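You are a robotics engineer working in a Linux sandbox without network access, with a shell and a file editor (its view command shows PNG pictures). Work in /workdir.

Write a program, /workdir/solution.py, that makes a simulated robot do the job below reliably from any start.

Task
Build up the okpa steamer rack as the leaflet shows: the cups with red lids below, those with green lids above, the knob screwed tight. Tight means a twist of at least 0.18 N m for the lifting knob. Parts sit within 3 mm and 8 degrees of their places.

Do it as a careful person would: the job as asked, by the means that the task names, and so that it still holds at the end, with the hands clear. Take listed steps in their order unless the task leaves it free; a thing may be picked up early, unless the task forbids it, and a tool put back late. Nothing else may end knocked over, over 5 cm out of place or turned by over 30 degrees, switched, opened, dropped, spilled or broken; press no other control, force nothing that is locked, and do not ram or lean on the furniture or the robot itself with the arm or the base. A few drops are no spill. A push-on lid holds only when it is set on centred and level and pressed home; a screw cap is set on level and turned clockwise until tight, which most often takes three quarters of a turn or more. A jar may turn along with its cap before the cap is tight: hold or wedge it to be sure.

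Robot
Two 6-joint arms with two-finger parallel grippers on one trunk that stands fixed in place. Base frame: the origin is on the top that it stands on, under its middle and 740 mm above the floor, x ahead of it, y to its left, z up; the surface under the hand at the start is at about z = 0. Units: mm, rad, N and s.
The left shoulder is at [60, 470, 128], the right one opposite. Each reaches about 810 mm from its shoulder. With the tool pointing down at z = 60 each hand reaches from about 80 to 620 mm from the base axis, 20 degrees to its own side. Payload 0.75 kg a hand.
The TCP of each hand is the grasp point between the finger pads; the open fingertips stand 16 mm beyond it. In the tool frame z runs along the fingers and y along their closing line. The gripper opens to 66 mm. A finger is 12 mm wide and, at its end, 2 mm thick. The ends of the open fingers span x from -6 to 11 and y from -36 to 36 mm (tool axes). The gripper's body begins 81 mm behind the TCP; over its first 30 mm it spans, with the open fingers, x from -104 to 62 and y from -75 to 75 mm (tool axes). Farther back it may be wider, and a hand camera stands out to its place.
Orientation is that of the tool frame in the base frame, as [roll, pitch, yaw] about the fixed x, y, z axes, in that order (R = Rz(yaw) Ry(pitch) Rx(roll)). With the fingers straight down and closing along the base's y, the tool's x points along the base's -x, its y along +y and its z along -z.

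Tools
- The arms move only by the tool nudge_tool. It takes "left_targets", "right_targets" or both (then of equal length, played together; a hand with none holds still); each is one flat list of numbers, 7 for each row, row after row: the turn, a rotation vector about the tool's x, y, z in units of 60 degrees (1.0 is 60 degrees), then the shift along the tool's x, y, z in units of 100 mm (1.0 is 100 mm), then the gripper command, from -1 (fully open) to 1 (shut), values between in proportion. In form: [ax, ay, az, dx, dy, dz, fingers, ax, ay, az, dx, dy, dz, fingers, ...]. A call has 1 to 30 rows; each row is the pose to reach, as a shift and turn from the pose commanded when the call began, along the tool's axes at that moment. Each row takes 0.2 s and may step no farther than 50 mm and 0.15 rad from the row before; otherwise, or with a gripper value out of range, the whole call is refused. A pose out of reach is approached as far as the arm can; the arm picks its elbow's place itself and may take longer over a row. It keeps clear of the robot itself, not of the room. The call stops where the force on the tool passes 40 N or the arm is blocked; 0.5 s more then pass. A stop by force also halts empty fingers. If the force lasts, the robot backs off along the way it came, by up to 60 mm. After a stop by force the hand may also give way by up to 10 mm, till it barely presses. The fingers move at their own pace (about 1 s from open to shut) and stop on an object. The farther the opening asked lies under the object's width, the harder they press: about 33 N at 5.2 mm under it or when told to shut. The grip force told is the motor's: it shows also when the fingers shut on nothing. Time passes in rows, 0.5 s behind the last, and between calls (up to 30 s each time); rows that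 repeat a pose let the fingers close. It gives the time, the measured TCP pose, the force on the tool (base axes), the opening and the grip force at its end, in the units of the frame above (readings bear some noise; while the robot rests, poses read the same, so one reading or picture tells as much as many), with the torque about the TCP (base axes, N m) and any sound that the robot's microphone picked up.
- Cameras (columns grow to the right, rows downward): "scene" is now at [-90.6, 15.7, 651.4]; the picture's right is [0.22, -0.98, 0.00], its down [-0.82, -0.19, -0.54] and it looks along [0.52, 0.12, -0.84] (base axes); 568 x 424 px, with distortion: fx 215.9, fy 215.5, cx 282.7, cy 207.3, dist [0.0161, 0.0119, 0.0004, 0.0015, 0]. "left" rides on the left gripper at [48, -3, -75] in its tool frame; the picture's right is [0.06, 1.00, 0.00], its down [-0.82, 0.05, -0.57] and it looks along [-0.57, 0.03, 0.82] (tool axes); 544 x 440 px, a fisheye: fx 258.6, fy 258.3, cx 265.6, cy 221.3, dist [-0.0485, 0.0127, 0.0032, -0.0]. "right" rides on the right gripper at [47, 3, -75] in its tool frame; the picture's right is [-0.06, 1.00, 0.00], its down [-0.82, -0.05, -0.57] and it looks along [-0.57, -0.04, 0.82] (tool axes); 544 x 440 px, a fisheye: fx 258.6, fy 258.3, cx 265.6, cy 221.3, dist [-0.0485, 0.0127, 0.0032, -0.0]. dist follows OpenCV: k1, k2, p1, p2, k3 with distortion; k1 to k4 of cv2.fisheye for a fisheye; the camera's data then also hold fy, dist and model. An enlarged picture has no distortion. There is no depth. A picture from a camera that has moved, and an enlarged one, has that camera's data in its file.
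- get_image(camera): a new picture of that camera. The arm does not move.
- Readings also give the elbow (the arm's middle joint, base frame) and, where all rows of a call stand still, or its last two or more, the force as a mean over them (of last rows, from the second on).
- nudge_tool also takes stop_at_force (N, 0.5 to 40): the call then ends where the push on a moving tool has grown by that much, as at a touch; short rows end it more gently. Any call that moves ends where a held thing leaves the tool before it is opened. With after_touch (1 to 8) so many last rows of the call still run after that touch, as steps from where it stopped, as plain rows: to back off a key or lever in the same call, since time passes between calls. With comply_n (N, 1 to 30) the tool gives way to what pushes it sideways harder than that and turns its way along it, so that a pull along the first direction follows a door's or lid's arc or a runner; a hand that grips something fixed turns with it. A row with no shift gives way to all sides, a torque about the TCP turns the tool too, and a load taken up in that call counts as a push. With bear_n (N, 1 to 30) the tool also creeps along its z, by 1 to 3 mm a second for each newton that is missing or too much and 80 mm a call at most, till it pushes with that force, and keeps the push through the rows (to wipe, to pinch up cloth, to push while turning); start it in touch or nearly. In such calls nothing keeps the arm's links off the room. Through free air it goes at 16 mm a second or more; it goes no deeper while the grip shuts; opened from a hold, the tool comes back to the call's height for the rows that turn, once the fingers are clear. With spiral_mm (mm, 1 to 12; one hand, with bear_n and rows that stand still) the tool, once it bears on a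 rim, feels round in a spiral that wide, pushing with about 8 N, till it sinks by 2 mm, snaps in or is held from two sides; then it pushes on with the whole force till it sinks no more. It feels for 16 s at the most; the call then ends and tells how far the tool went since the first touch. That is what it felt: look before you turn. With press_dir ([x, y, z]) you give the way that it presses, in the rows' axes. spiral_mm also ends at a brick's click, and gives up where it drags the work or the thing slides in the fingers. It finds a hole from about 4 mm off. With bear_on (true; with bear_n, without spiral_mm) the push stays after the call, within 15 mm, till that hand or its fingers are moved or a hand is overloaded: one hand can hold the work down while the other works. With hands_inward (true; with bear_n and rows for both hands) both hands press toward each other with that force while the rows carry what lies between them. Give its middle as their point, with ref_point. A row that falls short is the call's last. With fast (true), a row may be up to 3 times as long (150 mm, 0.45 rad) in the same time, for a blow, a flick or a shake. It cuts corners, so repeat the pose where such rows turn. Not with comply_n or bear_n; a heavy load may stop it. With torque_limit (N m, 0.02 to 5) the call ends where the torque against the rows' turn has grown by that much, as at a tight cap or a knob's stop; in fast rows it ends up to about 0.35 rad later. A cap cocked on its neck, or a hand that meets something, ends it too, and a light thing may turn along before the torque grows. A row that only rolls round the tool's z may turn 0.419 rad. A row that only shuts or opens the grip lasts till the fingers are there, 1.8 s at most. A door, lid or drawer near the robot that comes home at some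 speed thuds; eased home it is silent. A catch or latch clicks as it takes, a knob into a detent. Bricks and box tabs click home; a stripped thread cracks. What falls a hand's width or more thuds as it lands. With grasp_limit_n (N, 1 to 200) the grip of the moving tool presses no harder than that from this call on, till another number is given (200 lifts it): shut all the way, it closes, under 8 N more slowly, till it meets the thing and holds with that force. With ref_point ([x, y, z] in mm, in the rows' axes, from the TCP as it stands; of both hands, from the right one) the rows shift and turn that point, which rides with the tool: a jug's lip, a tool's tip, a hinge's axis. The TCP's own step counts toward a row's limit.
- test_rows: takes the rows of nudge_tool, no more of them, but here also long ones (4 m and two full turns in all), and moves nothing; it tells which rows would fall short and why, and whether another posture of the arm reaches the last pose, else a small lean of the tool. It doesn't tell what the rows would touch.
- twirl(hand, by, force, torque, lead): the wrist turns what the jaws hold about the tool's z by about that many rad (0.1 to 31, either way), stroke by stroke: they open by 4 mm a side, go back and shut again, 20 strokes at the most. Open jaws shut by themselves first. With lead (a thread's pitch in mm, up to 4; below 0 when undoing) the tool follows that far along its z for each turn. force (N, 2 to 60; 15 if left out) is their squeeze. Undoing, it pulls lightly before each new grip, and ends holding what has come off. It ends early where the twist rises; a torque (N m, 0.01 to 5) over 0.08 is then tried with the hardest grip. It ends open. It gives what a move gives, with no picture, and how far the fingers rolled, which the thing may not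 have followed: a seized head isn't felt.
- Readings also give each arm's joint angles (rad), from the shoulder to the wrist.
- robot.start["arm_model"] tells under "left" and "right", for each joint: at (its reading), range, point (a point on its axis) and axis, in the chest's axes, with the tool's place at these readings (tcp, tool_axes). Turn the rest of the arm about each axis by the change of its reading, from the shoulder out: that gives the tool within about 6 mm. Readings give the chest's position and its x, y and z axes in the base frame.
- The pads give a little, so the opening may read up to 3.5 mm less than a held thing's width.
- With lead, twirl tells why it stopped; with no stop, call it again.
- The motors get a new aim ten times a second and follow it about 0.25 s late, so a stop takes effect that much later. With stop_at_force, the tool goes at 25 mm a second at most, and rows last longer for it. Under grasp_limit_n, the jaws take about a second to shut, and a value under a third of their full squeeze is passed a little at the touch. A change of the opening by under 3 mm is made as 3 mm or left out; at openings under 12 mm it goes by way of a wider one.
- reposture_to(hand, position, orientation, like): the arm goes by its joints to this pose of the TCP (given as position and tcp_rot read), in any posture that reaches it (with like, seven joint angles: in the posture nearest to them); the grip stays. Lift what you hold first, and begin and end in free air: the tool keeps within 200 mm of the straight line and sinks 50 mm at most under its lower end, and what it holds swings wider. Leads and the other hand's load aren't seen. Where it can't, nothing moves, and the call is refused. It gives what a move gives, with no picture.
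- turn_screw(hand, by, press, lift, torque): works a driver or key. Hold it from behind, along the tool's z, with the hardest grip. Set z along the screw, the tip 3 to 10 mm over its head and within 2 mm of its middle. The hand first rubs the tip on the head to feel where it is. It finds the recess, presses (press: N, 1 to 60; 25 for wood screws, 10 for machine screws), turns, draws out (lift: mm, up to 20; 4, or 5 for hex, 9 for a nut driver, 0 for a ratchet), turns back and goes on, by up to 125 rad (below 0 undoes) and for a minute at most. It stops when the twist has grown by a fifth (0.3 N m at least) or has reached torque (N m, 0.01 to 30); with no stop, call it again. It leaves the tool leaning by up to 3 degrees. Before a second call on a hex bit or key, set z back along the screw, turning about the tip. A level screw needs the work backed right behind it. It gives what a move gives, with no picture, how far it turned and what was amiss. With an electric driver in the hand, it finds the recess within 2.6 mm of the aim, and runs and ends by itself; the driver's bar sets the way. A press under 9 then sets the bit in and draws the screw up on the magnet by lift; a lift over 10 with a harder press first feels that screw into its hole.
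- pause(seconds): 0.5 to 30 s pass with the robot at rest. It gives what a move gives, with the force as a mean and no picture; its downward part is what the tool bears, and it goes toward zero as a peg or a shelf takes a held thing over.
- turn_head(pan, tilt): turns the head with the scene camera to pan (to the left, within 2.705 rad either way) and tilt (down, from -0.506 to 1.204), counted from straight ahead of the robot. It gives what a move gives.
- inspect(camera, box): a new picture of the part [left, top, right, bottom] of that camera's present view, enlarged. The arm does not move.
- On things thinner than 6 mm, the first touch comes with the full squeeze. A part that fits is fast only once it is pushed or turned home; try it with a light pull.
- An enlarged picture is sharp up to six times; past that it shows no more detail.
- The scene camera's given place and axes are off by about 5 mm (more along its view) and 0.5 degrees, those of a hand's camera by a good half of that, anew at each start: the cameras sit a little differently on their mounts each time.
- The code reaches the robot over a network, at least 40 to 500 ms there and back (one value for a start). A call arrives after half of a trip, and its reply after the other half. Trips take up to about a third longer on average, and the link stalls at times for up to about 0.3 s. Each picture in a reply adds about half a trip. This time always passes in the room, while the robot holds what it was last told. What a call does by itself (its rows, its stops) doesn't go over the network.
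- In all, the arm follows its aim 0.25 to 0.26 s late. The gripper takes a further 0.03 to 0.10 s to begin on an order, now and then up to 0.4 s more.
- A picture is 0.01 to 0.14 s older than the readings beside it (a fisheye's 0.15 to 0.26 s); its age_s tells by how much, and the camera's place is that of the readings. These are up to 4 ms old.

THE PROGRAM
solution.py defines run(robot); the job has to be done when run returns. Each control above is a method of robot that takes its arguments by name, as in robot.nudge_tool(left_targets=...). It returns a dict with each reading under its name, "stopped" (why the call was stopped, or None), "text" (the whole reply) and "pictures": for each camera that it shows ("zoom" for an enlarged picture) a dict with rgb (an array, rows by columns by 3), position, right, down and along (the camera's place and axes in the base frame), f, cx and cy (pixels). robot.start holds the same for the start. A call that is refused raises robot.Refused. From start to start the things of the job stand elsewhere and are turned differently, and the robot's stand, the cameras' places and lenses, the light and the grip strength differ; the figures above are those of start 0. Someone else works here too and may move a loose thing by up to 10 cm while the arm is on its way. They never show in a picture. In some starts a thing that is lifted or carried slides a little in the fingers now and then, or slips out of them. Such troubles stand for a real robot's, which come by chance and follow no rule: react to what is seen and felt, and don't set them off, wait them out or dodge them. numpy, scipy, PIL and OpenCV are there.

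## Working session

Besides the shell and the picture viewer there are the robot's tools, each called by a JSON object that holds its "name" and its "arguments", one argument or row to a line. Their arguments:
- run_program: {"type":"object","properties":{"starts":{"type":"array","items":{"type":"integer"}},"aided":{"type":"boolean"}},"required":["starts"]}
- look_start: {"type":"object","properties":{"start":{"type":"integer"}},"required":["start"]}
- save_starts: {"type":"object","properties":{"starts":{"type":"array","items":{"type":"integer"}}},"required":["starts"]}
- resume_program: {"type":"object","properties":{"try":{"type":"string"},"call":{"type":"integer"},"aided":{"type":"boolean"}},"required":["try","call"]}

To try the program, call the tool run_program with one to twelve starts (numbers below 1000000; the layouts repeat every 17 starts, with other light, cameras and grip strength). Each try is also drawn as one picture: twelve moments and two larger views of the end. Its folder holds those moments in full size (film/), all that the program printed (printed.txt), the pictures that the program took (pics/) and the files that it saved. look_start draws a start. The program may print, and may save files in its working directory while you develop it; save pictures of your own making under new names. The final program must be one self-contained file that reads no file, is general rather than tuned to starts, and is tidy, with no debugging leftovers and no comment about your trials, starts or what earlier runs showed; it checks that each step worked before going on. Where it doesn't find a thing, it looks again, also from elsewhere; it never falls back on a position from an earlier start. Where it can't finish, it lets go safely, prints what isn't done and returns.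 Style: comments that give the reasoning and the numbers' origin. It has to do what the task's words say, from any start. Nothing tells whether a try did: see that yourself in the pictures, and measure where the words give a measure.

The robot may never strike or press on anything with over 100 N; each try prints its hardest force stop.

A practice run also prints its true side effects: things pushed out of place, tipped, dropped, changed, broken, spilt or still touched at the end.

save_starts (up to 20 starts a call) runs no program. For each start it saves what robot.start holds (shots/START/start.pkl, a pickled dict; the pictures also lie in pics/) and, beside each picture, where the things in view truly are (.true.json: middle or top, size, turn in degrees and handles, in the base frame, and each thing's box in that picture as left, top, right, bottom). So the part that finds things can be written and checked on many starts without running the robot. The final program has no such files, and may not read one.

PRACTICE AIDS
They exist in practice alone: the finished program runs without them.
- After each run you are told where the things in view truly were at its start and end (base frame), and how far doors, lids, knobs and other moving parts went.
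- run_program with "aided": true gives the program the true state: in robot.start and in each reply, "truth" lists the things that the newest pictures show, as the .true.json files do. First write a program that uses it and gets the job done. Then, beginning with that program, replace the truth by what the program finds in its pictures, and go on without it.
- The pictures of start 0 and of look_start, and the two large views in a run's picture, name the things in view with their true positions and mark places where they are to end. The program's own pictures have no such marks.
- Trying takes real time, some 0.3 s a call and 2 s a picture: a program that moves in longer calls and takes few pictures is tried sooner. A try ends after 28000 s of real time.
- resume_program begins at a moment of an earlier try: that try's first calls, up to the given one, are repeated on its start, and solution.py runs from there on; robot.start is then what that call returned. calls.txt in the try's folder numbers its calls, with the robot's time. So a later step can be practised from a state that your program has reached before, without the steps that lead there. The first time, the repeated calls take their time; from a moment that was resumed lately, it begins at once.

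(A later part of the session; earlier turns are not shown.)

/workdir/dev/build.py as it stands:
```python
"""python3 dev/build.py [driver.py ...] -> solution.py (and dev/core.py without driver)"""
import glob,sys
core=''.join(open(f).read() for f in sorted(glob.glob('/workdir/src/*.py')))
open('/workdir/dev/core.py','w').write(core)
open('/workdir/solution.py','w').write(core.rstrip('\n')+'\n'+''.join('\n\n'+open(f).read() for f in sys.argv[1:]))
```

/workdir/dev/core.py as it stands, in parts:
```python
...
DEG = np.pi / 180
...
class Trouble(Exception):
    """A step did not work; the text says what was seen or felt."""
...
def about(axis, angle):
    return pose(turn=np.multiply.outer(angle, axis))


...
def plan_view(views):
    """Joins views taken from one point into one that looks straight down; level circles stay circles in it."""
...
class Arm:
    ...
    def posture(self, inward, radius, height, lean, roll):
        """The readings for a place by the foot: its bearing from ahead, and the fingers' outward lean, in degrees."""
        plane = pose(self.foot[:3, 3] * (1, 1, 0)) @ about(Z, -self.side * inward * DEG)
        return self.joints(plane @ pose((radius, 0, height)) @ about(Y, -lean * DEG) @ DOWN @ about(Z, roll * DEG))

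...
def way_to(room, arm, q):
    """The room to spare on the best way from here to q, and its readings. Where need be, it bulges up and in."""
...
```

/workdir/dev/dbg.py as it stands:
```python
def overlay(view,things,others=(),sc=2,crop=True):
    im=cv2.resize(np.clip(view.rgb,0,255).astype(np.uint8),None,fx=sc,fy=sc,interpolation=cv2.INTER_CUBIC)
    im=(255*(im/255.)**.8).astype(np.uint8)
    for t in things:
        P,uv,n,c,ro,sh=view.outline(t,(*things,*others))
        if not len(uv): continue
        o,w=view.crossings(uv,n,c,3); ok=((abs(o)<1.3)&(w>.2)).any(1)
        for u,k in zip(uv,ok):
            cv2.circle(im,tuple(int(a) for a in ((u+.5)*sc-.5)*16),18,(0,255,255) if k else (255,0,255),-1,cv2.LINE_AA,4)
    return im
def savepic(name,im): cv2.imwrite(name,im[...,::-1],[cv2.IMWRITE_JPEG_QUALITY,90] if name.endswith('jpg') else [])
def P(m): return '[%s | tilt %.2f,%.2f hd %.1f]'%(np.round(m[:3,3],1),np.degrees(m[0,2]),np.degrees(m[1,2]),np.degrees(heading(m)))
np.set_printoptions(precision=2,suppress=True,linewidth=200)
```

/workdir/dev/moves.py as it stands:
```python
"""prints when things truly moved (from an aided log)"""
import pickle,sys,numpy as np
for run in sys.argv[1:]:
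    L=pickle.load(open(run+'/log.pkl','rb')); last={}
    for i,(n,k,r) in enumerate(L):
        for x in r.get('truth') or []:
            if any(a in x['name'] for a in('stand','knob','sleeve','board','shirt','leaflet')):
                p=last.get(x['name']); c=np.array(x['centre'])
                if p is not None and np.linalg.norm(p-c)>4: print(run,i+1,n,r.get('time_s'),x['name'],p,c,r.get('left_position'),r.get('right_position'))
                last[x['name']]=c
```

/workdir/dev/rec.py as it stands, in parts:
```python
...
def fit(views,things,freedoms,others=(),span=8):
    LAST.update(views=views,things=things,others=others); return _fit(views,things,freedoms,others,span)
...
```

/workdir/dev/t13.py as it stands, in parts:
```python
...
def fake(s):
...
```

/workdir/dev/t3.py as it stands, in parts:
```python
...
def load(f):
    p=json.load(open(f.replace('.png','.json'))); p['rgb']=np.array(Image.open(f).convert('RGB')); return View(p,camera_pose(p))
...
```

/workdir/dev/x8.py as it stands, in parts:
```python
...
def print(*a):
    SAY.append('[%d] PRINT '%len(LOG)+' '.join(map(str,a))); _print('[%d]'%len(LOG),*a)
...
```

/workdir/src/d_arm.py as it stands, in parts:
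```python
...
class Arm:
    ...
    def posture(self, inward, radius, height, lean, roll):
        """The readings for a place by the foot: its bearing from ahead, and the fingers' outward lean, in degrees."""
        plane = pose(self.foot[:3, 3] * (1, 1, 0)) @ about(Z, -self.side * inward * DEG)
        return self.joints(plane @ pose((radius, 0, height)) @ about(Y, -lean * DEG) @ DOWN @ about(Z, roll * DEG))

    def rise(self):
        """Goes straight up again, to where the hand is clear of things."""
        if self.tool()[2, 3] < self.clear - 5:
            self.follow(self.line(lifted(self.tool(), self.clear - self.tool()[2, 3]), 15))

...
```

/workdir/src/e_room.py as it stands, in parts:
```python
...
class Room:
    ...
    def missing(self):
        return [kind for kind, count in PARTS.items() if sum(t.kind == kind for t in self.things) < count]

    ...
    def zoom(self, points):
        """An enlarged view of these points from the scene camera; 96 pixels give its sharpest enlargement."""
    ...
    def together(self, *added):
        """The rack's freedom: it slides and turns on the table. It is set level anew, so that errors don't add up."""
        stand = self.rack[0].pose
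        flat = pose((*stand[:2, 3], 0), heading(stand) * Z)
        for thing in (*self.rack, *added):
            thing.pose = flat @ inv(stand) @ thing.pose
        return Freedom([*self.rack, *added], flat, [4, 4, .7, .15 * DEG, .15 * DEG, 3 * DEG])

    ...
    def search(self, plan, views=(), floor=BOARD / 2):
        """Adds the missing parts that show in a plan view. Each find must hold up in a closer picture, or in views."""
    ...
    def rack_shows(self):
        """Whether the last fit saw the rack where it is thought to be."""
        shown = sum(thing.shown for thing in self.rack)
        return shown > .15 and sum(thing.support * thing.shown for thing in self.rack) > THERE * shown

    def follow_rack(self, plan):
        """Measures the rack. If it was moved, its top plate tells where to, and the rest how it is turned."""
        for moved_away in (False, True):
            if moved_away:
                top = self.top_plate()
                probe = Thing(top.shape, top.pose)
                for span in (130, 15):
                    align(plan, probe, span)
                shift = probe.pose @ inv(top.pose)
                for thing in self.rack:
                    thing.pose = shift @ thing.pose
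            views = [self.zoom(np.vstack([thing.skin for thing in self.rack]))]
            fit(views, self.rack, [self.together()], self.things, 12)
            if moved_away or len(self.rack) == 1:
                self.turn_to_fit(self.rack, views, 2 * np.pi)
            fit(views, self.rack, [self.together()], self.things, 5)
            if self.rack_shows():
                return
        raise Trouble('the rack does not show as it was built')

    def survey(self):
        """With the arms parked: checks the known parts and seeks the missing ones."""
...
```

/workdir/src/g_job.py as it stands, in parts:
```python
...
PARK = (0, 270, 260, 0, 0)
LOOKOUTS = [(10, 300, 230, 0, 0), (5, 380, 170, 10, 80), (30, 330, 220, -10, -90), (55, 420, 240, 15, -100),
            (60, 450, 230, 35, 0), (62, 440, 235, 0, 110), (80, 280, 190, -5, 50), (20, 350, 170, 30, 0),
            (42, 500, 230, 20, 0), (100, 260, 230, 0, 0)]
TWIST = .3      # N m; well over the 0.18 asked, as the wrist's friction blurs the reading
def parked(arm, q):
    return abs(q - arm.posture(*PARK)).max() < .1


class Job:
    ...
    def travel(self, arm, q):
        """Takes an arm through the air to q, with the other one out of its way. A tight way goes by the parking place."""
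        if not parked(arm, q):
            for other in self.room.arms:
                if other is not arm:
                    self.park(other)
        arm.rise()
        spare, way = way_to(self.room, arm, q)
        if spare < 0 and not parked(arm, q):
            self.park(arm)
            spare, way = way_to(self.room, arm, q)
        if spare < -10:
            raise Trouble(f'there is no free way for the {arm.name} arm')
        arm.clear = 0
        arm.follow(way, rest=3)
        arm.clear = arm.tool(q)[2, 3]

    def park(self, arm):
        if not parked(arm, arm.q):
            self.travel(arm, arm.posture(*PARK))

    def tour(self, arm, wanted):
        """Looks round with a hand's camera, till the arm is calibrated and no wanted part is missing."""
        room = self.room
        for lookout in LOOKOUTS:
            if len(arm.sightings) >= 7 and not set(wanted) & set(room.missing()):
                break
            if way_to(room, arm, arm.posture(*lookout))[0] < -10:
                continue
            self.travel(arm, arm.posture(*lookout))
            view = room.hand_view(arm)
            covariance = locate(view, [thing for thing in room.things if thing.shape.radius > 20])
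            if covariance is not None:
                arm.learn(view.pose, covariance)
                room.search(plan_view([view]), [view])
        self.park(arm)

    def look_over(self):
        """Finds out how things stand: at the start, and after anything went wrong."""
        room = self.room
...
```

```bash
cd /workdir && python3 - <<'E'
def sub(f,a,b,n=1):
    s=open(f).read(); assert s.count(a)>=1,(f,a); open(f,'w').write(s.replace(a,b) if n==0 else s.replace(a,b,n))
sub('src/g_job.py',"(5, 380, 170, 10, 80)","(5, 380, 190, 10, 80)"); sub('src/g_job.py',"(20, 350, 170, 30, 0)","(20, 350, 190, 30, 0)")
sub('src/g_job.py',"(80, 280, 190, -5, 50)","(80, 280, 210, -5, 50)"); sub('src/g_job.py',"(42, 500, 230, 20, 0), (100, 260, 230, 0, 0)]","(45, 480, 240, 20, 0)]")
E
python3 dev/build.py; cat > /tmp/d.py <<'E'
import sys; sys.path.insert(0,'/workdir/dev')
import t13; from t13 import *
for s in (0,2,7,13,14):
  job=fake(s); room=job.room
  for arm in room.arms:
    o=[]
    for l in LOOKOUTS+[PARK]:
        q=arm.posture(*l); o.append(round(way_to(room,arm,q)[0])); arm.q=q
    print(s,arm.name,o)
E
python3 /tmp/d.py
```

```text
0 left [10, 10, 10, 10, 10, 10, 10, 10, 10, 10]
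0 right [10, 10, 10, 10, 10, 10, 7, -5, 10, 10]
2 left [10, 10, 10, 10, 10, 10, 10, 10, 10, 10]
2 right [10, 10, 10, 10, 10, 10, 7, -5, 10, 10]
7 left [10, 10, 10, 10, 10, 10, 10, 10, 10, 10]
7 right [10, 10, 10, 10, 10, 10, 7, -5, 10, 10]
13 left [10, 10, 10, 10, 10, 10, 10, 10, 10, 10]
13 right [10, 10, 10, 10, 10, 10, 7, -5, 10, 10]
14 left [10, 10, 10, 10, 10, 10, 10, 10, 10, 10]
14 right [10, 10, 10, 10, 10, 10, 7, -5, 10, 10]
```

```bash
cd /workdir && python3 - <<'E'
def sub(f,a,b,n=1):
    s=open(f).read(); assert s.count(a)>=1,(f,a); open(f,'w').write(s.replace(a,b) if n==0 else s.replace(a,b,n))
sub('src/d_arm.py',"DOWN @ about(Z, roll * DEG))","DOWN @ about(Z, self.side * roll * DEG))")
sub('src/g_job.py',"[0] < -10:\n                continue","[0] < 0:\n                continue")
sub('src/g_job.py','''        """Looks round with a hand's camera, till the arm is calibrated and no wanted part is missing."""
        room = self.room
''','''        """Looks round with a hand's camera, till the arm is calibrated and no wanted part is missing."""
        room = self.room
''')
sub('src/g_job.py','''                room.search(plan_view([view]), [view])
        self.park(arm)
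''','''                room.search(plan_view([view]), [view])
        if not parked(arm, arm.q):
            self.park(arm)
            room.survey()       # the tour took a while
''')
sub('src/g_job.py','''                    self.park(other)
        arm.rise()
''','''                    self.park(other)
            if len(arm.sightings) >= 5:
                self.room.check_rack()
        arm.rise()
''')
sub('src/e_room.py','''    def follow_rack(self, plan):''','''    def check_rack(self):
        """A glance at the rack before an arm sets out: its rod is the one thing that stands high."""
        fit([self.zoom(np.vstack([thing.skin for thing in self.rack]))], self.rack, [self.together()], self.things, 5)
        if sum(thing.shown for thing in self.rack) > .5 and not self.rack_shows():
            raise Trouble('the rack has been moved')

    def follow_rack(self, plan):''')
E
python3 dev/build.py dev/dbg.py dev/rec.py dev/x8.py; python3 /tmp/d.py | head -2
```

```text
0 left [10, 10, 10, 10, 10, 10, 10, 10, 10, 10]
0 right [10, 10, 10, 10, 10, 10, 7, -5, 10, 10]
```

{"name": "run_program", "arguments": {
  "starts": [34,35,36,37,38,39],
  "aided": true
}}

```text
start 34: the program ran to its end; ended at 1133 s after 576 calls; force stops 0; side effects: none; picture: runs/015_start34/film.png
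truly, at the start (base frame, mm): steamer stand middle [339.0, 150.0, 80.0], turned 90.0 degrees; steamer tier middle [407.0, 474.0, 24.0], turned 85.0 degrees; red okpa cup middle [113.0, 291.0, 26.0], turned -158.0 degrees; red okpa cup middle [261.0, -224.0, 35.0], turned 100.0 degrees; red okpa cup middle [233.0, 519.0, 35.0], turned -72.0 degrees; red okpa cup middle [328.0, -68.0, 35.0], turned 79.0 degrees; steamer tier middle [425.0, -278.0, 24.0], turned -102.0 degrees; green okpa cup middle [238.0, -303.0, 35.0], turned 90.0 degrees; green okpa cup middle [204.0, 430.0, 35.0], turned 5.0 degrees; green okpa cup middle [111.0, -66.0, 26.0], turned 134.0 degrees; green okpa cup middle [472.0, 312.0, 35.0], turned 75.0 degrees; spacer sleeve middle [473.0, 154.0, 20.0], turned 31.0 degrees; lifting knob middle [484.0, 76.0, 14.0], turned 10.0 degrees; right cup board middle [360.0, -200.0, 5.0], turned -90.0 degrees; steamer leaflet middle [640.0, 100.0, 133.0], turned -90.0 degrees; left cup board middle [360.0, 400.0, 5.0], turned -90.0 degrees
truly, at the end (base frame, mm): steamer stand middle [340.0, 152.0, 80.0], turned 89.0 degrees; steamer tier middle [340.0, 152.0, 60.0], turned -1.0 degrees; red okpa cup middle [298.0, 194.0, 44.0], turned 155.0 degrees; red okpa cup middle [381.0, 110.0, 44.0], turned 21.0 degrees; red okpa cup middle [297.0, 110.0, 44.0], turned 111.0 degrees; steamer tier middle [340.0, 152.0, 130.0], turned -1.0 degrees; green okpa cup middle [296.0, 112.0, 114.0], turned 86.0 degrees; green okpa cup middle [380.0, 109.0, 114.0], turned 66.0 degrees; green okpa cup middle [299.0, 194.0, 114.0], turned 172.0 degrees; green okpa cup middle [382.0, 192.0, 114.0], turned 55.0 degrees; lifting knob middle [340.0, 152.0, 160.0], turned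 154.0 degrees; left cup board middle [360.0, 400.0, 5.0], turned -90.0 degrees; yellow t-shirt middle [300.0, 694.0, 35.0], its own corners (two of the hem, then the upper outer ends) [[295.0, 613.0, 2.0], [277.0, 689.0, 1.0], [398.0, 711.0, 1.0], [227.0, 633.0, 3.0]], the middle of its top edge [352.0, 786.0, 2.0], 17% lying open; right cup board middle [360.0, -200.0, 5.0], turned -90.0 degrees
[173] Looking again: the left arm stopped short: stopped in row 6 (left hand): the held thing left the tool; the commanded pose is now the measured one.
[251] Looking again: the sleeve is no longer where it was.
[407] Looking again: the left arm stopped short: stopped in row 5 (left hand): the held thing left the tool; the commanded pose is now the measured one.
[460] Looking again: the left arm stopped short: stopped in row 8 (left hand): the held thing left the tool; the commanded pose is now the measured one.
[576] The rack is built and its knob is tight.
[576] 567 {'hand': 'left', 'by': 31, 'force': 15, 'torque': 0.3, 'lead': 1} ['time_s: 889.2', 'fingers rolled: 10.018', 'strokes: 5'] None [('steamer s', [340.0, 152.0, 80.0], 89.0), ('lifting k', [340.0, 152.0, 163.0], 151.0)]
[576] 568 {'hand': 'left', 'by': 31, 'force': 15, 'torque': 0.3, 'lead': 1} ['time_s: 958.0', 'fingers rolled: 6.301', 'strokes: 4'] None [('steamer s', [340.0, 152.0, 80.0], 89.0), ('lifting k', [340.0, 152.0, 162.0], 156.0)]
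[576] 569 {'hand': 'left', 'by': 31, 'force': 15, 'torque': 0.3, 'lead': 1} ['time_s: 1035.8', 'fingers rolled: 9.268', 'strokes: 5'] None [('steamer s', [340.0, 152.0, 80.0], 89.0), ('lifting k', [340.0, 152.0, 161.0], -20.0)]
[576] 570 {'hand': 'left', 'by': 31, 'force': 15, 'torque': 0.3, 'lead': 1} ['time_s: 1108.0', 'fingers rolled: 3.211', 'strokes: 3'] None [('steamer s', [340.0, 152.0, 80.0], 89.0), ('lifting k', [340.0, 152.0, 160.0], 154.0)]
[576] real 2086 cpu 161

start 35: the program ran to its end; ended at 1119 s after 514 calls; force stops 0; side effects: none; picture: runs/015_start35/film.png
truly, at the start (base frame, mm): steamer stand middle [336.0, 68.0, 80.0], turned -82.0 degrees; steamer tier middle [414.0, 421.0, 24.0], turned 89.0 degrees; red okpa cup middle [86.0, 333.0, 26.0], turned -81.0 degrees; red okpa cup middle [248.0, -199.0, 35.0], turned 171.0 degrees; red okpa cup middle [115.0, 219.0, 26.0], turned 32.0 degrees; red okpa cup middle [488.0, -35.0, 26.0], turned -78.0 degrees; steamer tier middle [414.0, -372.0, 24.0], turned -175.0 degrees; green okpa cup middle [251.0, -337.0, 35.0], turned 130.0 degrees; green okpa cup middle [271.0, 356.0, 35.0], turned -178.0 degrees; green okpa cup middle [234.0, -110.0, 35.0], turned 27.0 degrees; green okpa cup middle [397.0, 226.0, 35.0], turned 85.0 degrees; spacer sleeve middle [475.0, 269.0, 29.0], turned -175.0 degrees; lifting knob middle [387.0, -162.0, 23.0], turned -96.0 degrees; right cup board middle [354.0, -251.0, 5.0], turned -90.0 degrees; steamer leaflet middle [640.0, 36.0, 133.0], turned -88.0 degrees; left cup board middle [360.0, 350.0, 5.0], turned -90.0 degrees
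truly, at the end (base frame, mm): steamer stand middle [337.0, 69.0, 80.0], turned -82.0 degrees; steamer tier middle [337.0, 69.0, 60.0], turned 7.0 degrees; red okpa cup middle [373.0, 115.0, 44.0], turned 33.0 degrees; red okpa cup middle [299.0, 21.0, 44.0], turned 173.0 degrees; red okpa cup middle [290.0, 106.0, 44.0], turned 73.0 degrees; red okpa cup middle [384.0, 32.0, 44.0], turned -51.0 degrees; steamer tier middle [337.0, 69.0, 130.0], turned -172.0 degrees; green okpa cup middle [385.0, 33.0, 114.0], turned 116.0 degrees; green okpa cup middle [372.0, 116.0, 114.0], turned 159.0 degrees; green okpa cup middle [303.0, 22.0, 114.0], turned 3.0 degrees; green okpa cup middle [291.0, 104.0, 114.0], turned 55.0 degrees; lifting knob middle [337.0, 69.0, 164.0], turned 53.0 degrees; yellow t-shirt middle [300.0, 644.0, 35.0], its own corners (two of the hem, then the upper outer ends) [[295.0, 563.0, 2.0], [277.0, 639.0, 1.0], [398.0, 661.0, 1.0], [227.0, 583.0, 3.0]], the middle of its top edge [352.0, 736.0, 2.0], 17% lying open; left cup board middle [360.0, 350.0, 5.0], turned -90.0 degrees; right cup board middle [354.0, -251.0, 5.0], turned -90.0 degrees
[455] Looking again: the rack or the knob over it is not where it was.
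[514] The rack is built and its knob is tight.
[514] 507 {'hand': 'left', 'by': 31, 'force': 15, 'torque': 0.3, 'lead': 1} ['time_s: 1061.9', 'fingers rolled: 3.002', 'strokes: 5'] None [('steamer s', [337.0, 69.0, 80.0], -82.0), ('lifting k', [337.0, 69.0, 164.0], 86.0)]
[514] 508 {'hand': 'left', 'by': 31, 'force': 15, 'torque': 0.3, 'lead': 1} ['time_s: 1092.0', 'fingers rolled: 0.576', 'strokes: 3', 'stopped: the arm has no room for the strokes'] the arm has no room for the strokes [('steamer s', [337.0, 69.0, 80.0], -82.0), ('lifting k', [337.0, 69.0, 164.0], 54.0)]
[514] real 1835 cpu 142

start 36: the program ran to its end; ended at 899 s after 500 calls; force stops 0; side effects: none; picture: runs/015_start36/film.png
truly, at the start (base frame, mm): steamer stand middle [293.0, 74.0, 80.0], turned 3.0 degrees; steamer tier middle [466.0, 395.0, 24.0], turned -84.0 degrees; red okpa cup middle [250.0, 460.0, 35.0], turned 62.0 degrees; red okpa cup middle [228.0, -261.0, 35.0], turned 130.0 degrees; red okpa cup middle [162.0, 233.0, 26.0], turned 119.0 degrees; red okpa cup middle [481.0, 48.0, 26.0], turned -66.0 degrees; steamer tier middle [432.0, -328.0, 24.0], turned 26.0 degrees; green okpa cup middle [227.0, -349.0, 35.0], turned 90.0 degrees; green okpa cup middle [118.0, 328.0, 26.0], turned -85.0 degrees; green okpa cup middle [205.0, -130.0, 35.0], turned 128.0 degrees; green okpa cup middle [501.0, -56.0, 26.0], turned -90.0 degrees; spacer sleeve middle [468.0, 153.0, 20.0], turned 5.0 degrees; lifting knob middle [423.0, -86.0, 14.0], turned -46.0 degrees; yellow t-shirt middle [300.0, 644.0, 35.0], its own corners (two of the hem, then the upper outer ends) [[295.0, 563.0, 2.0], [277.0, 639.0, 1.0], [398.0, 660.0, 1.0], [227.0, 583.0,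 3.0]], the middle of its top edge [353.0, 736.0, 2.0], 17% lying open; right cup board middle [350.0, -247.0, 5.0], turned -90.0 degrees; left cup board middle [351.0, 341.0, 5.0], turned -88.0 degrees
truly, at the end (base frame, mm): steamer stand middle [293.0, 75.0, 80.0], turned 3.0 degrees; steamer tier middle [293.0, 75.0, 60.0], turned -177.0 degrees; red okpa cup middle [336.0, 36.0, 44.0], turned -53.0 degrees; red okpa cup middle [254.0, 32.0, 44.0], turned 160.0 degrees; red okpa cup middle [250.0, 115.0, 44.0], turned -99.0 degrees; steamer tier middle [293.0, 75.0, 130.0], turned 93.0 degrees; green okpa cup middle [331.0, 118.0, 114.0], turned 113.0 degrees; green okpa cup middle [250.0, 115.0, 114.0], turned 22.0 degrees; green okpa cup middle [253.0, 31.0, 114.0], turned 165.0 degrees; green okpa cup middle [337.0, 36.0, 114.0], turned -69.0 degrees; lifting knob middle [293.0, 75.0, 164.0], turned -95.0 degrees; yellow t-shirt middle [300.0, 644.0, 35.0], its own corners (two of the hem, then the upper outer ends) [[295.0, 563.0, 2.0], [277.0, 639.0, 1.0], [398.0, 660.0, 1.0], [227.0, 583.0, 3.0]], the middle of its top edge [353.0, 736.0, 2.0], 17% lying open; left cup board middle [351.0, 341.0, 5.0], turned -88.0 degrees; right cup board middle [350.0, -247.0, 5.0], turned -91.0 degrees
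[362] Looking again: the rack or the green cup over it is not where it was.
[456] Looking again: the rack or the knob over it is not where it was.
[500] The rack is built and its knob is tight.
[500] 493 {'hand': 'left', 'by': 31, 'force': 15, 'torque': 0.3, 'lead': 1} ['time_s: 819.6', 'fingers rolled: 3.979', 'strokes: 5'] None [('steamer s', [293.0, 75.0, 80.0], 3.0), ('lifting k', [293.0, 75.0, 164.0], 80.0)]
[500] 494 {'hand': 'left', 'by': 31, 'force': 15, 'torque': 0.3, 'lead': 1} ['time_s: 874.3', 'fingers rolled: 3.107', 'strokes: 6', 'stopped: the arm has no room for the strokes'] the arm has no room for the strokes [('steamer s', [293.0, 75.0, 80.0], 3.0), ('lifting k', [293.0, 75.0, 164.0], -95.0)]
[500] real 1583 cpu 145

start 37: the program ran to its end; ended at 1091 s after 606 calls; force stops 0; side effects: none; picture: runs/015_start37/film.png
truly, at the start (base frame, mm): steamer stand middle [311.0, 136.0, 80.0], turned 25.0 degrees; steamer tier middle [418.0, 490.0, 24.0], turned -90.0 degrees; red okpa cup middle [211.0, 587.0, 35.0], turned 1.0 degrees; red okpa cup middle [259.0, -102.0, 35.0], turned -155.0 degrees; red okpa cup middle [101.0, 317.0, 26.0], turned -3.0 degrees; red okpa cup middle [489.0, 88.0, 26.0], turned 173.0 degrees; steamer tier middle [443.0, -281.0, 24.0], turned 174.0 degrees; green okpa cup middle [132.0, -242.0, 26.0], turned 129.0 degrees; green okpa cup middle [213.0, 450.0, 35.0], turned 58.0 degrees; green okpa cup middle [103.0, -23.0, 26.0], turned 113.0 degrees; green okpa cup middle [373.0, 270.0, 25.0], turned -179.0 degrees; spacer sleeve middle [426.0, 279.0, 13.0], turned 0.0 degrees; lifting knob middle [393.0, -60.0, 23.0], turned 149.0 degrees; right cup board middle [360.0, -150.0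, 5.0], turned -90.0 degrees; steamer leaflet middle [639.0, 170.0, 133.0], turned -89.0 degrees; left cup board middle [360.0, 450.0, 5.0], turned -90.0 degrees
truly, at the end (base frame, mm): steamer stand middle [327.0, 142.0, 80.0], turned 21.0 degrees; steamer tier middle [327.0, 142.0, 60.0], turned -156.0 degrees; red okpa cup middle [272.0, 164.0, 44.0], turned -129.0 degrees; red okpa cup middle [306.0, 86.0, 44.0], turned -165.0 degrees; red okpa cup middle [381.0, 121.0, 44.0], turned 92.0 degrees; steamer tier middle [327.0, 142.0, 130.0], turned -68.0 degrees; green okpa cup middle [381.0, 120.0, 114.0], turned 85.0 degrees; green okpa cup middle [303.0, 88.0, 114.0], turned 0.0 degrees; green okpa cup middle [272.0, 165.0, 114.0], turned 138.0 degrees; green okpa cup middle [349.0, 196.0, 114.0], turned 144.0 degrees; lifting knob middle [327.0, 142.0, 159.0], turned 177.0 degrees; left cup board middle [360.0, 450.0, 5.0], turned -90.0 degrees; yellow t-shirt middle [300.0, 744.0, 35.0], its own corners (two of the hem, then the upper outer ends) [[295.0, 663.0, 2.0], [277.0, 739.0, 1.0], [398.0, 760.0, 1.0], [227.0, 683.0, 3.0]], the middle of its top edge [353.0, 836.0, 2.0], 17% lying open; right cup board middle [360.0, -150.0, 5.0], turned -90.0 degrees
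[272] Looking again: the left arm stopped short: stopped in row 7 (left hand): the held thing left the tool; the commanded pose is now the measured one.
[606] The rack is built and its knob is tight.
[606] 598 {'hand': 'left', 'by': 31, 'force': 15, 'torque': 0.3, 'lead': 1} ['time_s: 875.3', 'fingers rolled: 11.222', 'strokes: 5'] None [('steamer s', [322.0, 142.0, 80.0], 24.0), ('lifting k', [322.0, 142.0, 163.0], -72.0)]
[606] 599 {'hand': 'left', 'by': 31, 'force': 15, 'torque': 0.3, 'lead': 1} ['time_s: 941.8', 'fingers rolled: 9.303', 'strokes: 7'] None [('steamer s', [322.0, 142.0, 80.0], 24.0), ('lifting k', [322.0, 142.0, 162.0], 114.0)]
[606] 600 {'hand': 'left', 'by': 31, 'force': 15, 'torque': 0.3, 'lead': 1} ['time_s: 1007.2', 'fingers rolled: 15.446', 'strokes: 6'] None [('steamer s', [322.0, 142.0, 80.0], 24.0), ('lifting k', [322.0, 142.0, 159.0], -50.0)]
[606] 601 {'hand': 'left', 'by': 31, 'force': 15, 'torque': 0.3, 'lead': 1} ['time_s: 1073.9', 'fingers rolled: 3.246', 'strokes: 4', 'stopped: the twist at the wrist rose to the torque asked for'] the twist at the wrist rose to the torque asked for [('steamer s', [327.0, 142.0, 80.0], 21.0), ('lifting k', [327.0, 142.0, 159.0], 177.0)]
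[606] real 2328 cpu 200

start 38: the program ran to its end; ended at 901 s after 543 calls; force stops 0; side effects: none; picture: runs/015_start38/film.png
truly, at the start (base frame, mm): steamer stand middle [330.0, 50.0, 80.0], turned -90.0 degrees; steamer tier middle [418.0, 390.0, 24.0], turned -90.0 degrees; red okpa cup middle [32.0, 301.0, 26.0], turned -176.0 degrees; red okpa cup middle [270.0, -268.0, 35.0], turned 149.0 degrees; red okpa cup middle [130.0, 233.0, 26.0], turned 121.0 degrees; red okpa cup middle [483.0, 55.0, 26.0], turned -9.0 degrees; steamer tier middle [479.0, -290.0, 24.0], turned -5.0 degrees; green okpa cup middle [238.0, -353.0, 35.0], turned 90.0 degrees; green okpa cup middle [265.0, 377.0, 35.0], turned 63.0 degrees; green okpa cup middle [152.0, -110.0, 25.0], turned -99.0 degrees; green okpa cup middle [330.0, 189.0, 30.0], turned 33.0 degrees; spacer sleeve middle [489.0, 143.0, 20.0], turned -111.0 degrees; lifting knob middle [507.0, -134.0, 23.0], turned 110.0 degrees; right cup board middle [360.0, -250.0, 5.0], turned -90.0 degrees; steamer leaflet middle [640.0, 50.0, 133.0], turned -90.0 degrees; left cup board middle [360.0, 350.0, 5.0], turned -90.0 degrees
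truly, at the end (base frame, mm): steamer stand middle [330.0, 49.0, 80.0], turned -90.0 degrees; steamer tier middle [330.0, 49.0, 60.0], turned 180.0 degrees; red okpa cup middle [372.0, 7.0, 44.0], turned 171.0 degrees; red okpa cup middle [288.0, 7.0, 44.0], turned 170.0 degrees; red okpa cup middle [288.0, 91.0, 44.0], turned 126.0 degrees; red okpa cup middle [372.0, 90.0, 44.0], turned -54.0 degrees; steamer tier middle [330.0, 49.0, 130.0], turned 90.0 degrees; green okpa cup middle [289.0, 9.0, 114.0], turned 167.0 degrees; green okpa cup middle [289.0, 91.0, 113.0], turned 30.0 degrees; green okpa cup middle [111.0, -98.0, 26.0], turned -100.0 degrees; green okpa cup middle [372.0, 91.0, 114.0], turned 34.0 degrees; lifting knob middle [507.0, -134.0, 23.0], turned 110.0 degrees; left cup board middle [360.0, 350.0, 5.0], turned -90.0 degrees; yellow t-shirt middle [300.0, 644.0, 35.0], its own corners (two of the hem, then the upper outer ends) [[295.0, 563.0, 2.0], [277.0, 639.0, 1.0], [398.0, 660.0, 1.0], [227.0, 583.0, 3.0]], the middle of its top edge [353.0, 736.0, 2.0], 17% lying open; right cup board middle [360.0, -250.0, 5.0], turned -90.0 degrees
[404] Looking again: the rack or the green cup over it is not where it was.
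[420] Looking again: the rack or the green cup over it is not where it was.
[436] Looking again: the rack or the green cup over it is not where it was.
[452] Looking again: the rack or the green cup over it is not where it was.
[468] Looking again: the rack or the green cup over it is not where it was.
[484] Looking again: the rack or the green cup over it is not where it was.
[500] Looking again: the rack or the green cup over it is not where it was.
[516] Looking again: the rack or the green cup over it is not where it was.
[532] Looking again: the rack or the green cup over it is not where it was.
[543] Not done: green cup, knob, tightening the knob.
[543] real 1557 cpu 152

start 39: the program ran to its end; ended at 932 s after 585 calls; force stops 0; side effects: none; picture: runs/015_start39/film.png
truly, at the start (base frame, mm): steamer stand middle [323.0, 22.0, 80.0], turned -105.0 degrees; steamer tier middle [434.0, 389.0, 24.0], turned 167.0 degrees; red okpa cup middle [259.0, 260.0, 35.0], turned 30.0 degrees; red okpa cup middle [238.0, -265.0, 35.0], turned 130.0 degrees; red okpa cup middle [256.0, 375.0, 35.0], turned 170.0 degrees; red okpa cup middle [493.0, -44.0, 26.0], turned -97.0 degrees; steamer tier middle [467.0, -346.0, 24.0], turned -25.0 degrees; green okpa cup middle [211.0, -366.0, 35.0], turned 149.0 degrees; green okpa cup middle [103.0, 263.0, 26.0], turned 91.0 degrees; green okpa cup middle [238.0, -177.0, 35.0], turned 170.0 degrees; green okpa cup middle [359.0, 167.0, 25.0], turned 3.0 degrees; spacer sleeve middle [491.0, 50.0, 20.0], turned 0.0 degrees; lifting knob middle [461.0, -153.0, 23.0], turned -94.0 degrees; left cup board middle [360.0, 350.0, 5.0], turned -90.0 degrees; yellow t-shirt middle [300.0, 644.0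, 35.0], its own corners (two of the hem, then the upper outer ends) [[295.0, 563.0, 2.0], [277.0, 639.0, 1.0], [398.0, 660.0, 1.0], [227.0, 583.0, 3.0]], the middle of its top edge [353.0, 736.0, 2.0], 17% lying open; right cup board middle [360.0, -250.0, 5.0], turned -90.0 degrees
truly, at the end (base frame, mm): steamer stand middle [323.0, 22.0, 80.0], turned -105.0 degrees; steamer tier middle [323.0, 22.0, 60.0], turned 74.0 degrees; red okpa cup middle [294.0, 73.0, 44.0], turned 3.0 degrees; red okpa cup middle [353.0, -29.0, 44.0], turned 100.0 degrees; red okpa cup middle [272.0, -7.0, 44.0], turned 105.0 degrees; red okpa cup middle [374.0, 51.0, 44.0], turned -157.0 degrees; steamer tier middle [323.0, 22.0, 130.0], turned 75.0 degrees; green okpa cup middle [352.0, -29.0, 114.0], turned 120.0 degrees; green okpa cup middle [293.0, 74.0, 114.0], turned 116.0 degrees; green okpa cup middle [272.0, -8.0, 114.0], turned -169.0 degrees; green okpa cup middle [373.0, 52.0, 114.0], turned -36.0 degrees; lifting knob middle [323.0, 22.0, 164.0], turned 101.0 degrees; left cup board middle [360.0, 350.0, 5.0], turned -90.0 degrees; yellow t-shirt middle [300.0, 644.0, 35.0], its own corners (two of the hem, then the upper outer ends) [[295.0, 563.0, 2.0], [277.0, 639.0, 1.0], [398.0, 660.0, 1.0], [227.0, 583.0, 3.0]], the middle of its top edge [353.0, 736.0, 2.0], 17% lying open; right cup board middle [360.0, -250.0, 5.0], turned -90.0 degrees
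[497] Looking again: the rack or the knob over it is not where it was.
[585] The rack is built and its knob is tight.
[585] 579 {'hand': 'left', 'by': 31, 'force': 15, 'torque': 0.3, 'lead': 1} ['time_s: 906.0', 'fingers rolled: 3.019', 'strokes: 5', 'stopped: the arm has no room for the strokes'] the arm has no room for the strokes [('steamer s', [323.0, 22.0, 80.0], -105.0), ('lifting k', [323.0, 22.0, 164.0], 100.0)]
[585] real 1709 cpu 156
```

```bash
ls /workdir/runs | tail -6
```

```text
015_start34
015_start35
015_start36
015_start37
015_start38
015_start39
```

```bash
cd /workdir && python3 dev/moves.py runs/015_start3? | cut -c1-150 | grep -v knob | grep stand; grep -E "TAKE|PRINT|SEEN|ACCEPT|width" runs/015_start34/say.txt | cut -c1-210 | head -75
```

```text
runs/015_start37 364 nudge_tool 483.9 steamer stand [315. 136.  80.] [321. 138.  80.] [317.7, 158.7, 174.4] [316.3, -482.5, 264.0]
runs/015_start37 601 twirl 1073.9 steamer stand [322. 142.  80.] [327. 142.  80.] [315.6, 141.4, 161.6] [316.6, -482.7, 264.4]
[81] SEEN missing [] sightings [7, 7] t(424,-272,23) t(398,477,23) s(334,153,78) r(260,-220,34) r(326,-64,34) r(107,292,23) r(225,521,34) g(109,-64,26) g(238,-299,34) g(197,432,33) g(465,316,34) k(472,79,21) s(
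[81] TAKE tier left cost 3.7 at [[398.9 477.5   8.6] | tilt -0.02,-0.07 hd 85.5] lean 45 t 76 real 254 cpu 38
[93] width 23.0
[112] ACCEPT? tier 0.92 [[1.1 0.2 1.2] | tilt 0.03,-0.03 hd -178.6]
[112] TAKE red cup right cost 3.7 at [[326.  -64.1   8.3] | tilt 0.05,-0.19 hd -76.1] lean 55 t 121 real 365 cpu 46
[125] width 55.1
[137] ACCEPT? red cup 1.00 [[-0.2 -0.1 -0.5] | tilt -0.16,-0.14 hd -45.0]
[137] TAKE red cup left cost 4.4 at [[107.9 292.9  -2.6] | tilt -0.00,-0.33 hd -90.8] lean 45 t 181 real 427 cpu 52
[151] width 55.4
[163] ACCEPT? red cup 1.00 [[ 0.7 -0.1 -0.4] | tilt -1.45,-0.03 hd -135.0]
[163] TAKE red cup left cost 4.8 at [[225.4 521.3   8.3] | tilt -0.29,-0.13 hd -156.6] lean -15 t 248 real 494 cpu 56
[173] PRINT Looking again: the left arm stopped short: stopped in row 6 (left hand): the held thing left the tool; the commanded pose is now the measured one.
[189] SEEN missing [] sightings [7, 7] t(424,-272,23) s(333,153,80) r(260,-220,33) g(109,-64,26) g(238,-299,34) g(197,432,33) g(465,316,34) k(472,79,21) s(464,157,23) r(223,522,33)
[189] TAKE red cup left cost 5.1 at [[223.8 522.8   8. ] | tilt -0.37,-0.48 hd -127.5] lean -15 t 272 real 541 cpu 61
[201] width 55.1
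[213] ACCEPT? red cup 0.93 [[-0.1 -0.9  0. ] | tilt -0.40,0.35 hd 180.0]
[213] TAKE red cup right cost 6.0 at [[ 260.9 -220.7    8.2] | tilt -0.01,-0.05 hd -102.2] lean 55 t 274 real 594 cpu 65
[227] width 55.1
[240] ACCEPT? red cup 0.96 [[ 0.3 -0.   0.4] | tilt 0.09,0.45 hd 180.0]
[240] TAKE sleeve left cost 3.4 at [[464.4 157.9   3.8] | tilt 0.01,-0.06 hd -78.0] lean 15 t 314 real 666 cpu 70
[251] PRINT Looking again: the sleeve is no longer where it was.
[263] SEEN missing [] sightings [7, 7] t(425,-272,22) s(334,153,79) g(109,-64,26) g(238,-299,33) g(197,432,33) g(464,316,34) k(473,79,20) s(503,215,19)
[263] TAKE sleeve left cost 3.9 at [[503.7 215.7  -0.2] | tilt 0.00,0.12 hd 89.8] lean -15 t 376 real 708 cpu 77
[277] width 24.0
[314] ACCEPT? sleeve 0.94 [[-1.  -0.1  0.4] | tilt -0.14,0.12 hd -105.0]
[314] TAKE tier right cost 6.6 at [[ 425.1 -272.8    7.9] | tilt -0.04,-0.05 hd 78.9] lean 45 t 377 real 828 cpu 86
[328] width 23.0
[344] ACCEPT? tier 0.97 [[-0.1 -0.   0.7] | tilt -0.44,-0.39 hd 0.5]
[344] TAKE green cup left cost 2.3 at [[464.9 316.2   9.2] | tilt 0.11,0.08 hd 35.3] lean 0 t 459 real 916 cpu 95
[358] width 55.1
[370] ACCEPT? green cup 0.99 [[-0.3  0.3 -1.6] | tilt 0.07,-0.82 hd -165.0]
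[370] TAKE green cup left cost 3.7 at [[110.2 -64.4   0.4] | tilt -1.43,-0.63 hd -156.3] lean 55 t 536 real 979 cpu 103
[385] width 55.1
[397] ACCEPT? green cup 0.98 [[-0.8  0.4 -0.2] | tilt 0.97,-1.16 hd 60.0]
[397] TAKE green cup left cost 4.9 at [[197.7 432.7   7.5] | tilt -0.20,-0.25 hd -127.8] lean -15 t 577 real 1043 cpu 111
[407] PRINT Looking again: the left arm stopped short: stopped in row 5 (left hand): the held thing left the tool; the commanded pose is now the measured one.
[423] SEEN missing [] sightings [7, 7] s(334,153,79) g(238,-299,34) k(473,79,20) g(187,427,35 t10)
[423] TAKE green cup right cost 5.3 at [[ 238.7 -299.8    8.3] | tilt -0.16,-0.01 hd -176.0] lean 55 t 603 real 1093 cpu 118
[436] width 55.6
[448] ACCEPT? green cup 0.99 [[0.2 0.1 0.8] | tilt 0.52,-0.50 hd 0.0]
[448] TAKE green cup left cost 6.2 at [[192.4 427.3   9.8] | tilt -10.14,-0.49 hd -177.2] lean -30 t 602 real 1164 cpu 126
[460] PRINT Looking again: the left arm stopped short: stopped in row 8 (left hand): the held thing left the tool; the commanded pose is now the measured one.
[475] SEEN missing [] sightings [7, 7] s(334,153,79) k(473,79,19) g(186,432,34)
[475] TAKE green cup left cost 6.6 at [[186.9 432.5   8.8] | tilt -1.67,-0.30 hd -169.8] lean -30 t 676 real 1227 cpu 133
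[487] width 54.5
[499] ACCEPT? green cup 0.99 [[-1.3 -0.7 -0.3] | tilt 1.07,0.21 hd 75.0]
[499] TAKE knob right cost 10.5 at [[474.   79.6   6.1] | tilt -0.36,-0.04 hd -173.0] lean 45 t 678 real 1285 cpu 143
[517] width 33.2
[556] ACCEPT? knob 0.90 [[0.6 3.2 0.3] | tilt -0.03,0.13 hd -0.0]
[576] PRINT The rack is built and its knob is tight.
[576] PRINT 567 {'hand': 'left', 'by': 31, 'force': 15, 'torque': 0.3, 'lead': 1} ['time_s: 889.2', 'fingers rolled: 10.018', 'strokes: 5'] None [('steamer s', [340.0, 152.0, 80.0], 89.0), ('lifting k', [340.0,
[576] PRINT 568 {'hand': 'left', 'by': 31, 'force': 15, 'torque': 0.3, 'lead': 1} ['time_s: 958.0', 'fingers rolled: 6.301', 'strokes: 4'] None [('steamer s', [340.0, 152.0, 80.0], 89.0), ('lifting k', [340.0, 
[576] PRINT 569 {'hand': 'left', 'by': 31, 'force': 15, 'torque': 0.3, 'lead': 1} ['time_s: 1035.8', 'fingers rolled: 9.268', 'strokes: 5'] None [('steamer s', [340.0, 152.0, 80.0], 89.0), ('lifting k', [340.0,
[576] PRINT 570 {'hand': 'left', 'by': 31, 'force': 15, 'torque': 0.3, 'lead': 1} ['time_s: 1108.0', 'fingers rolled: 3.211', 'strokes: 3'] None [('steamer s', [340.0, 152.0, 80.0], 89.0), ('lifting k', [340.0,
[576] PRINT real 2086 cpu 161
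```

```bash
cd /workdir && cat > dev/calls.py <<'E'
"""calls.py run from to hand [name part]"""
import pickle,sys,numpy as np
run,a,b,h=sys.argv[1:5]; key=sys.argv[5] if len(sys.argv)>5 else None
L=pickle.load(open(run+'/log.pkl','rb'))
for i in range(int(a)-1,min(int(b),len(L))):
    n,k,r=L[i]
    if n in('inspect','get_image'): continue
    p=np.array(r[h+'_position']); t=''
    if key:
        T=[x for x in r.get('truth') or [] if key in x['name']]
        if T: x=min(T,key=lambda x:np.linalg.norm(x['centre']-p)); t='%s y%d t%d'%([int(v) for v in x['centre']],x['yaw'],x['tilt'])
    print(i+1,n[:5],len(k.get(h+'_targets',[]))//7,r['time_s'],p,'w',r[h+'_grip_width'],r[h+'_grip_force'],'F',r[h+'_ft_force'],'T',r[h+'_ft_torque'],t,(r['stopped'] or '')[:70],r.get('sound',''))
E
python3 dev/calls.py runs/015_start34 164 174 left red; python3 dev/calls.py runs/015_start34 398 408 left green;python3 dev/calls.py runs/015_start34 449 461 left green; python3 dev/calls.py runs/015_start37 255 273 left; grep -E "^\[(16[4-9]|17[0-3]|39[89]|40[0-7]|45[0-9])\]" runs/015_start34/say.txt | cut -c1-150;  grep -E "^\[(2[5-7][0-9])\]" runs/015_start37/say.txt | cut -c1-200
```

```text
165 nudge 17 254.5 [230.1 523.3 148. ] w 65.9 0.0 F [5.5, 0.9, 0.2] T [0.14, -0.2, 0.02] [233, 519, 35] y-72 t0  
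168 nudge 7 257.3 [229.9 521.7  95.1] w 65.9 0.1 F [0.7, -0.9, 4.0] T [0.01, 0.23, -0.01] [233, 519, 35] y-72 t0  
171 nudge 5 259.8 [230.4 522.7  63. ] w 65.9 0.0 F [-0.6, -0.4, 3.6] T [0.01, 0.2, -0.03] [233, 519, 35] y-72 t0  
172 nudge 1 261.3 [230.3 522.3  62.5] w 55.6 11.9 F [0.3, -0.4, 4.7] T [-0.03, -0.03, 0.05] [233, 519, 35] y-72 t0  
173 nudge 8 263.6 [231.  522.6 137.1] w 32.4 0.0 F [0.0, -0.6, 0.8] T [0.0, -0.03, -0.01] [231, 520, 35] y-69 t0 stopped in row 6 (left hand): the held thing left the tool; the comman 
174 pause 0 265.3 [230.9 522.6 137.1] w 0.0 26.1 F [0.4, -0.2, -0.4] T [0.02, -0.07, 0.01] [231, 520, 35] y-69 t0  
399 nudge 19 584.6 [207.4 437.5 147.5] w 65.9 0.1 F [6.1, -1.2, 0.4] T [-0.09, -0.21, -0.01] [204, 430, 35] y5 t0  
402 nudge 7 587.5 [206.5 435.2  95.7] w 65.9 0.0 F [0.7, 0.8, 4.5] T [0.06, 0.17, 0.02] [204, 430, 35] y5 t0  
405 nudge 5 590.0 [207.  435.   64.4] w 65.9 0.0 F [0.2, -0.9, 3.0] T [0.11, 0.16, -0.01] [204, 430, 35] y5 t0  
406 nudge 1 591.5 [207.  435.1  64.1] w 55.4 11.4 F [0.6, 0.7, 9.2] T [-0.12, 0.11, 0.03] [204, 431, 35] y5 t0  
407 nudge 8 593.7 [206.8 435.7 130.1] w 32.1 0.1 F [1.6, -1.1, 2.0] T [0.07, 0.18, 0.02] [195, 426, 35] y4 t10 stopped in row 5 (left hand): the held thing left the tool; the comman 
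408 pause 0 595.4 [206.8 435.5 130. ] w 0.0 0.0 F [0.3, 1.4, -0.6] T [-0.08, -0.04, 0.01] [195, 426, 35] y4 t10  
449 nudge 0 655.2 [340.5 472.4 262.9] w 20.0 0.1 F [-1.4, 0.6, -0.3] T [-0.02, 0.0, -0.01] [195, 426, 35] y4 t10  
451 nudge 9 658.3 [195.2 430.5 149.5] w 65.6 0.1 F [4.4, -2.3, 1.0] T [0.03, 0.16, 0.02] [195, 426, 35] y4 t10  
454 nudge 7 661.2 [196.  430.2  95.9] w 65.6 0.0 F [0.1, -0.7, 3.1] T [0.09, 0.16, -0.04] [195, 426, 35] y4 t10  
457 nudge 5 663.6 [195.7 430.6  65.2] w 65.6 0.0 F [-0.7, -1.1, 4.3] T [0.09, 0.16, 0.05] [195, 426, 35] y4 t10  
458 nudge 3 665.0 [195.9 429.4  63.9] w 65.6 0.0 F [0.5, -1.0, 2.8] T [0.12, 0.1, -0.02] [195, 426, 35] y4 t10  
459 nudge 1 666.5 [195.7 429.5  63.7] w 54.8 12.6 F [0.4, -1.2, 3.2] T [0.01, 0.01, 0.04] [195, 426, 35] y4 t10  
460 nudge 8 669.3 [195.7 431.6 151. ] w 34.8 0.1 F [0.5, 1.1, -0.6] T [-0.07, -0.04, -0.01] [193, 431, 35] y3 t1 stopped in row 8 (left hand): the held thing left the tool; the comman 
461 pause 0 671.0 [195.8 431.7 151. ] w 0.0 5.1 F [1.1, -0.7, -0.4] T [0.04, 0.08, 0.0] [193, 431, 35] y3 t1  
255 nudge 9 361.6 [371.5 118.   78. ] w 55.7 11.4 F [2.2, -0.2, 5.7] T [0.21, 0.17, -0.17]   
256 nudge 1 362.6 [371.9 117.6  77.7] w 65.3 0.0 F [4.9, -1.8, 5.8] T [0.23, 0.16, -0.21]   
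257 nudge 8 364.8 [370.8 117.7 162.4] w 65.6 0.2 F [-1.6, 0.0, -4.4] T [-0.13, -0.13, 0.12]   
261 nudge 22 371.9 [328.3 457.9 260.4] w 65.6 0.0 F [6.6, -0.1, 1.9] T [-0.04, -0.21, 0.02]   
262 nudge 1 372.7 [328.1 457.9 260.3] w 65.6 0.2 F [5.9, -0.6, 3.1] T [-0.08, -0.22, -0.02]   
263 nudge 13 375.9 [ 91.6 319.1 138.7] w 65.6 0.1 F [2.4, -4.5, 1.8] T [0.15, 0.02, 0.01]   
266 nudge 7 378.3 [ 90.3 320.2  86.4] w 65.6 0.0 F [1.0, -0.3, 3.8] T [0.21, 0.04, -0.06]   
269 nudge 5 380.3 [ 92.4 321.   54.9] w 65.6 0.0 F [0.9, -0.4, 3.5] T [0.17, 0.02, -0.08]   
270 nudge 3 381.5 [ 92.5 320.8  53.4] w 65.6 0.1 F [0.3, 0.2, 2.4] T [0.2, 0.04, -0.07]   
271 nudge 1 383.2 [ 92.5 320.8  53. ] w 55.4 11.3 F [0.6, -1.4, 8.2] T [0.27, -0.07, -0.03]   
272 nudge 8 385.6 [ 91.8 321.  138.2] w 30.7 0.0 F [0.2, -0.9, 0.2] T [-0.03, -0.04, 0.0]  stopped in row 7 (left hand): the held thing left the tool; the comman 
273 pause 0 387.2 [ 91.8 321.1 138.2] w 0.0 15.8 F [0.2, 0.2, -0.1] T [-0.02, -0.05, 0.03]   
[167] look l drift [ 0.   0.3 -0.3] [0. 0. 0.] | red cup 0.99 by [-0.5 -0.6  0.8] [ 0.3 -0.1  0. ]
[170] look l drift [ 0.1  0.3 -0.4] [-0.  0. -0.] | red cup 1.00 by [ 0.  0. -0.] [ 0. -0. -0.]
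[173] STOP nudge_tool stopped in row 6 (left hand): the held thing left the tool; the commanded pose is now the measured one
[173] PRINT Looking again: the left arm stopped short: stopped in row 6 (left hand): the held thing left the tool; the commanded pose is now the measu
[401] look l drift [ 0.4 -0.1  0.1] [-0. -0.  0.] | green cup 1.00 by [-0.9 -1.1  1.6] [ 0.2 -0.1 -0. ]
[404] look l drift [ 0.4 -0.5  0.4] [0. 0. 0.] | green cup 1.00 by [-0.1 -0.2  0.2] [-0.1 -0.  -0. ]
[407] STOP nudge_tool stopped in row 5 (left hand): the held thing left the tool; the commanded pose is now the measured one
[407] PRINT Looking again: the left arm stopped short: stopped in row 5 (left hand): the held thing left the tool; the commanded pose is now the measu
[453] look l drift [-0.4 -0.2  0.8] [-0.  0. -0.] | green cup 0.99 by [ 0.2  0.3 -0.5] [0. 0. 0.]
[456] look l drift [ 0.7 -0.6  0.5] [-0. -0. -0.] | green cup 0.99 by [-0.2 -0.3  0.4] [-0.1  0.  -0. ]
[250] look l drift [0.1 1.2 1.4] [-0.4  0.4  0.4] | stand 0.90 by [-0.4  0.1  2.4] [ 0.3 -0.3  0. ] | load 0.93 by [-1.  -0.8 -0.4] [-0.2 -0.1 -0.3]
[253] look l drift [-1.4 -0.4  0.9] [-0.  -0.1 -0. ] | stand 0.85 by [0.2 0.  2.1] [ 0.4 -0.4  0. ] | load 0.93 by [-1.4  0.1 -0.1] [-0.1  0.2  0.1]
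[259] look l drift [-0.4  0.4 -0.8] [ 0.1 -0.3  0.1] | stand 0.91 by [ 0.5 -0.2  0.7] [ 0.1 -0.1  2.1]
[259] ACCEPT? red cup 0.80 [[-0.6  0.4  0.1] | tilt -0.55,-0.50 hd 165.0]
[259] TAKE red cup left cost 4.8 at [[106.  323.9  -0. ] | tilt -0.35,-0.60 hd -120.1] lean -15 t 365 real 726 cpu 106
[265] look l drift [-0.1 -2.1  0.3] [-0.1 -0.   0. ] | red cup 1.00 by [-0.3 -0.6  0.4] [-0.1  0.1 -0. ]
[268] look l drift [-0.2 -1.8 -0.2] [-0. -0. -0.] | red cup 1.00 by [ 0.2  0.3 -0.8] [-0.1  0.1  0. ]
[272] STOP nudge_tool stopped in row 7 (left hand): the held thing left the tool; the commanded pose is now the measured one
[272] PRINT Looking again: the left arm stopped short: stopped in row 7 (left hand): the held thing left the tool; the commanded pose is now the measured one.
```

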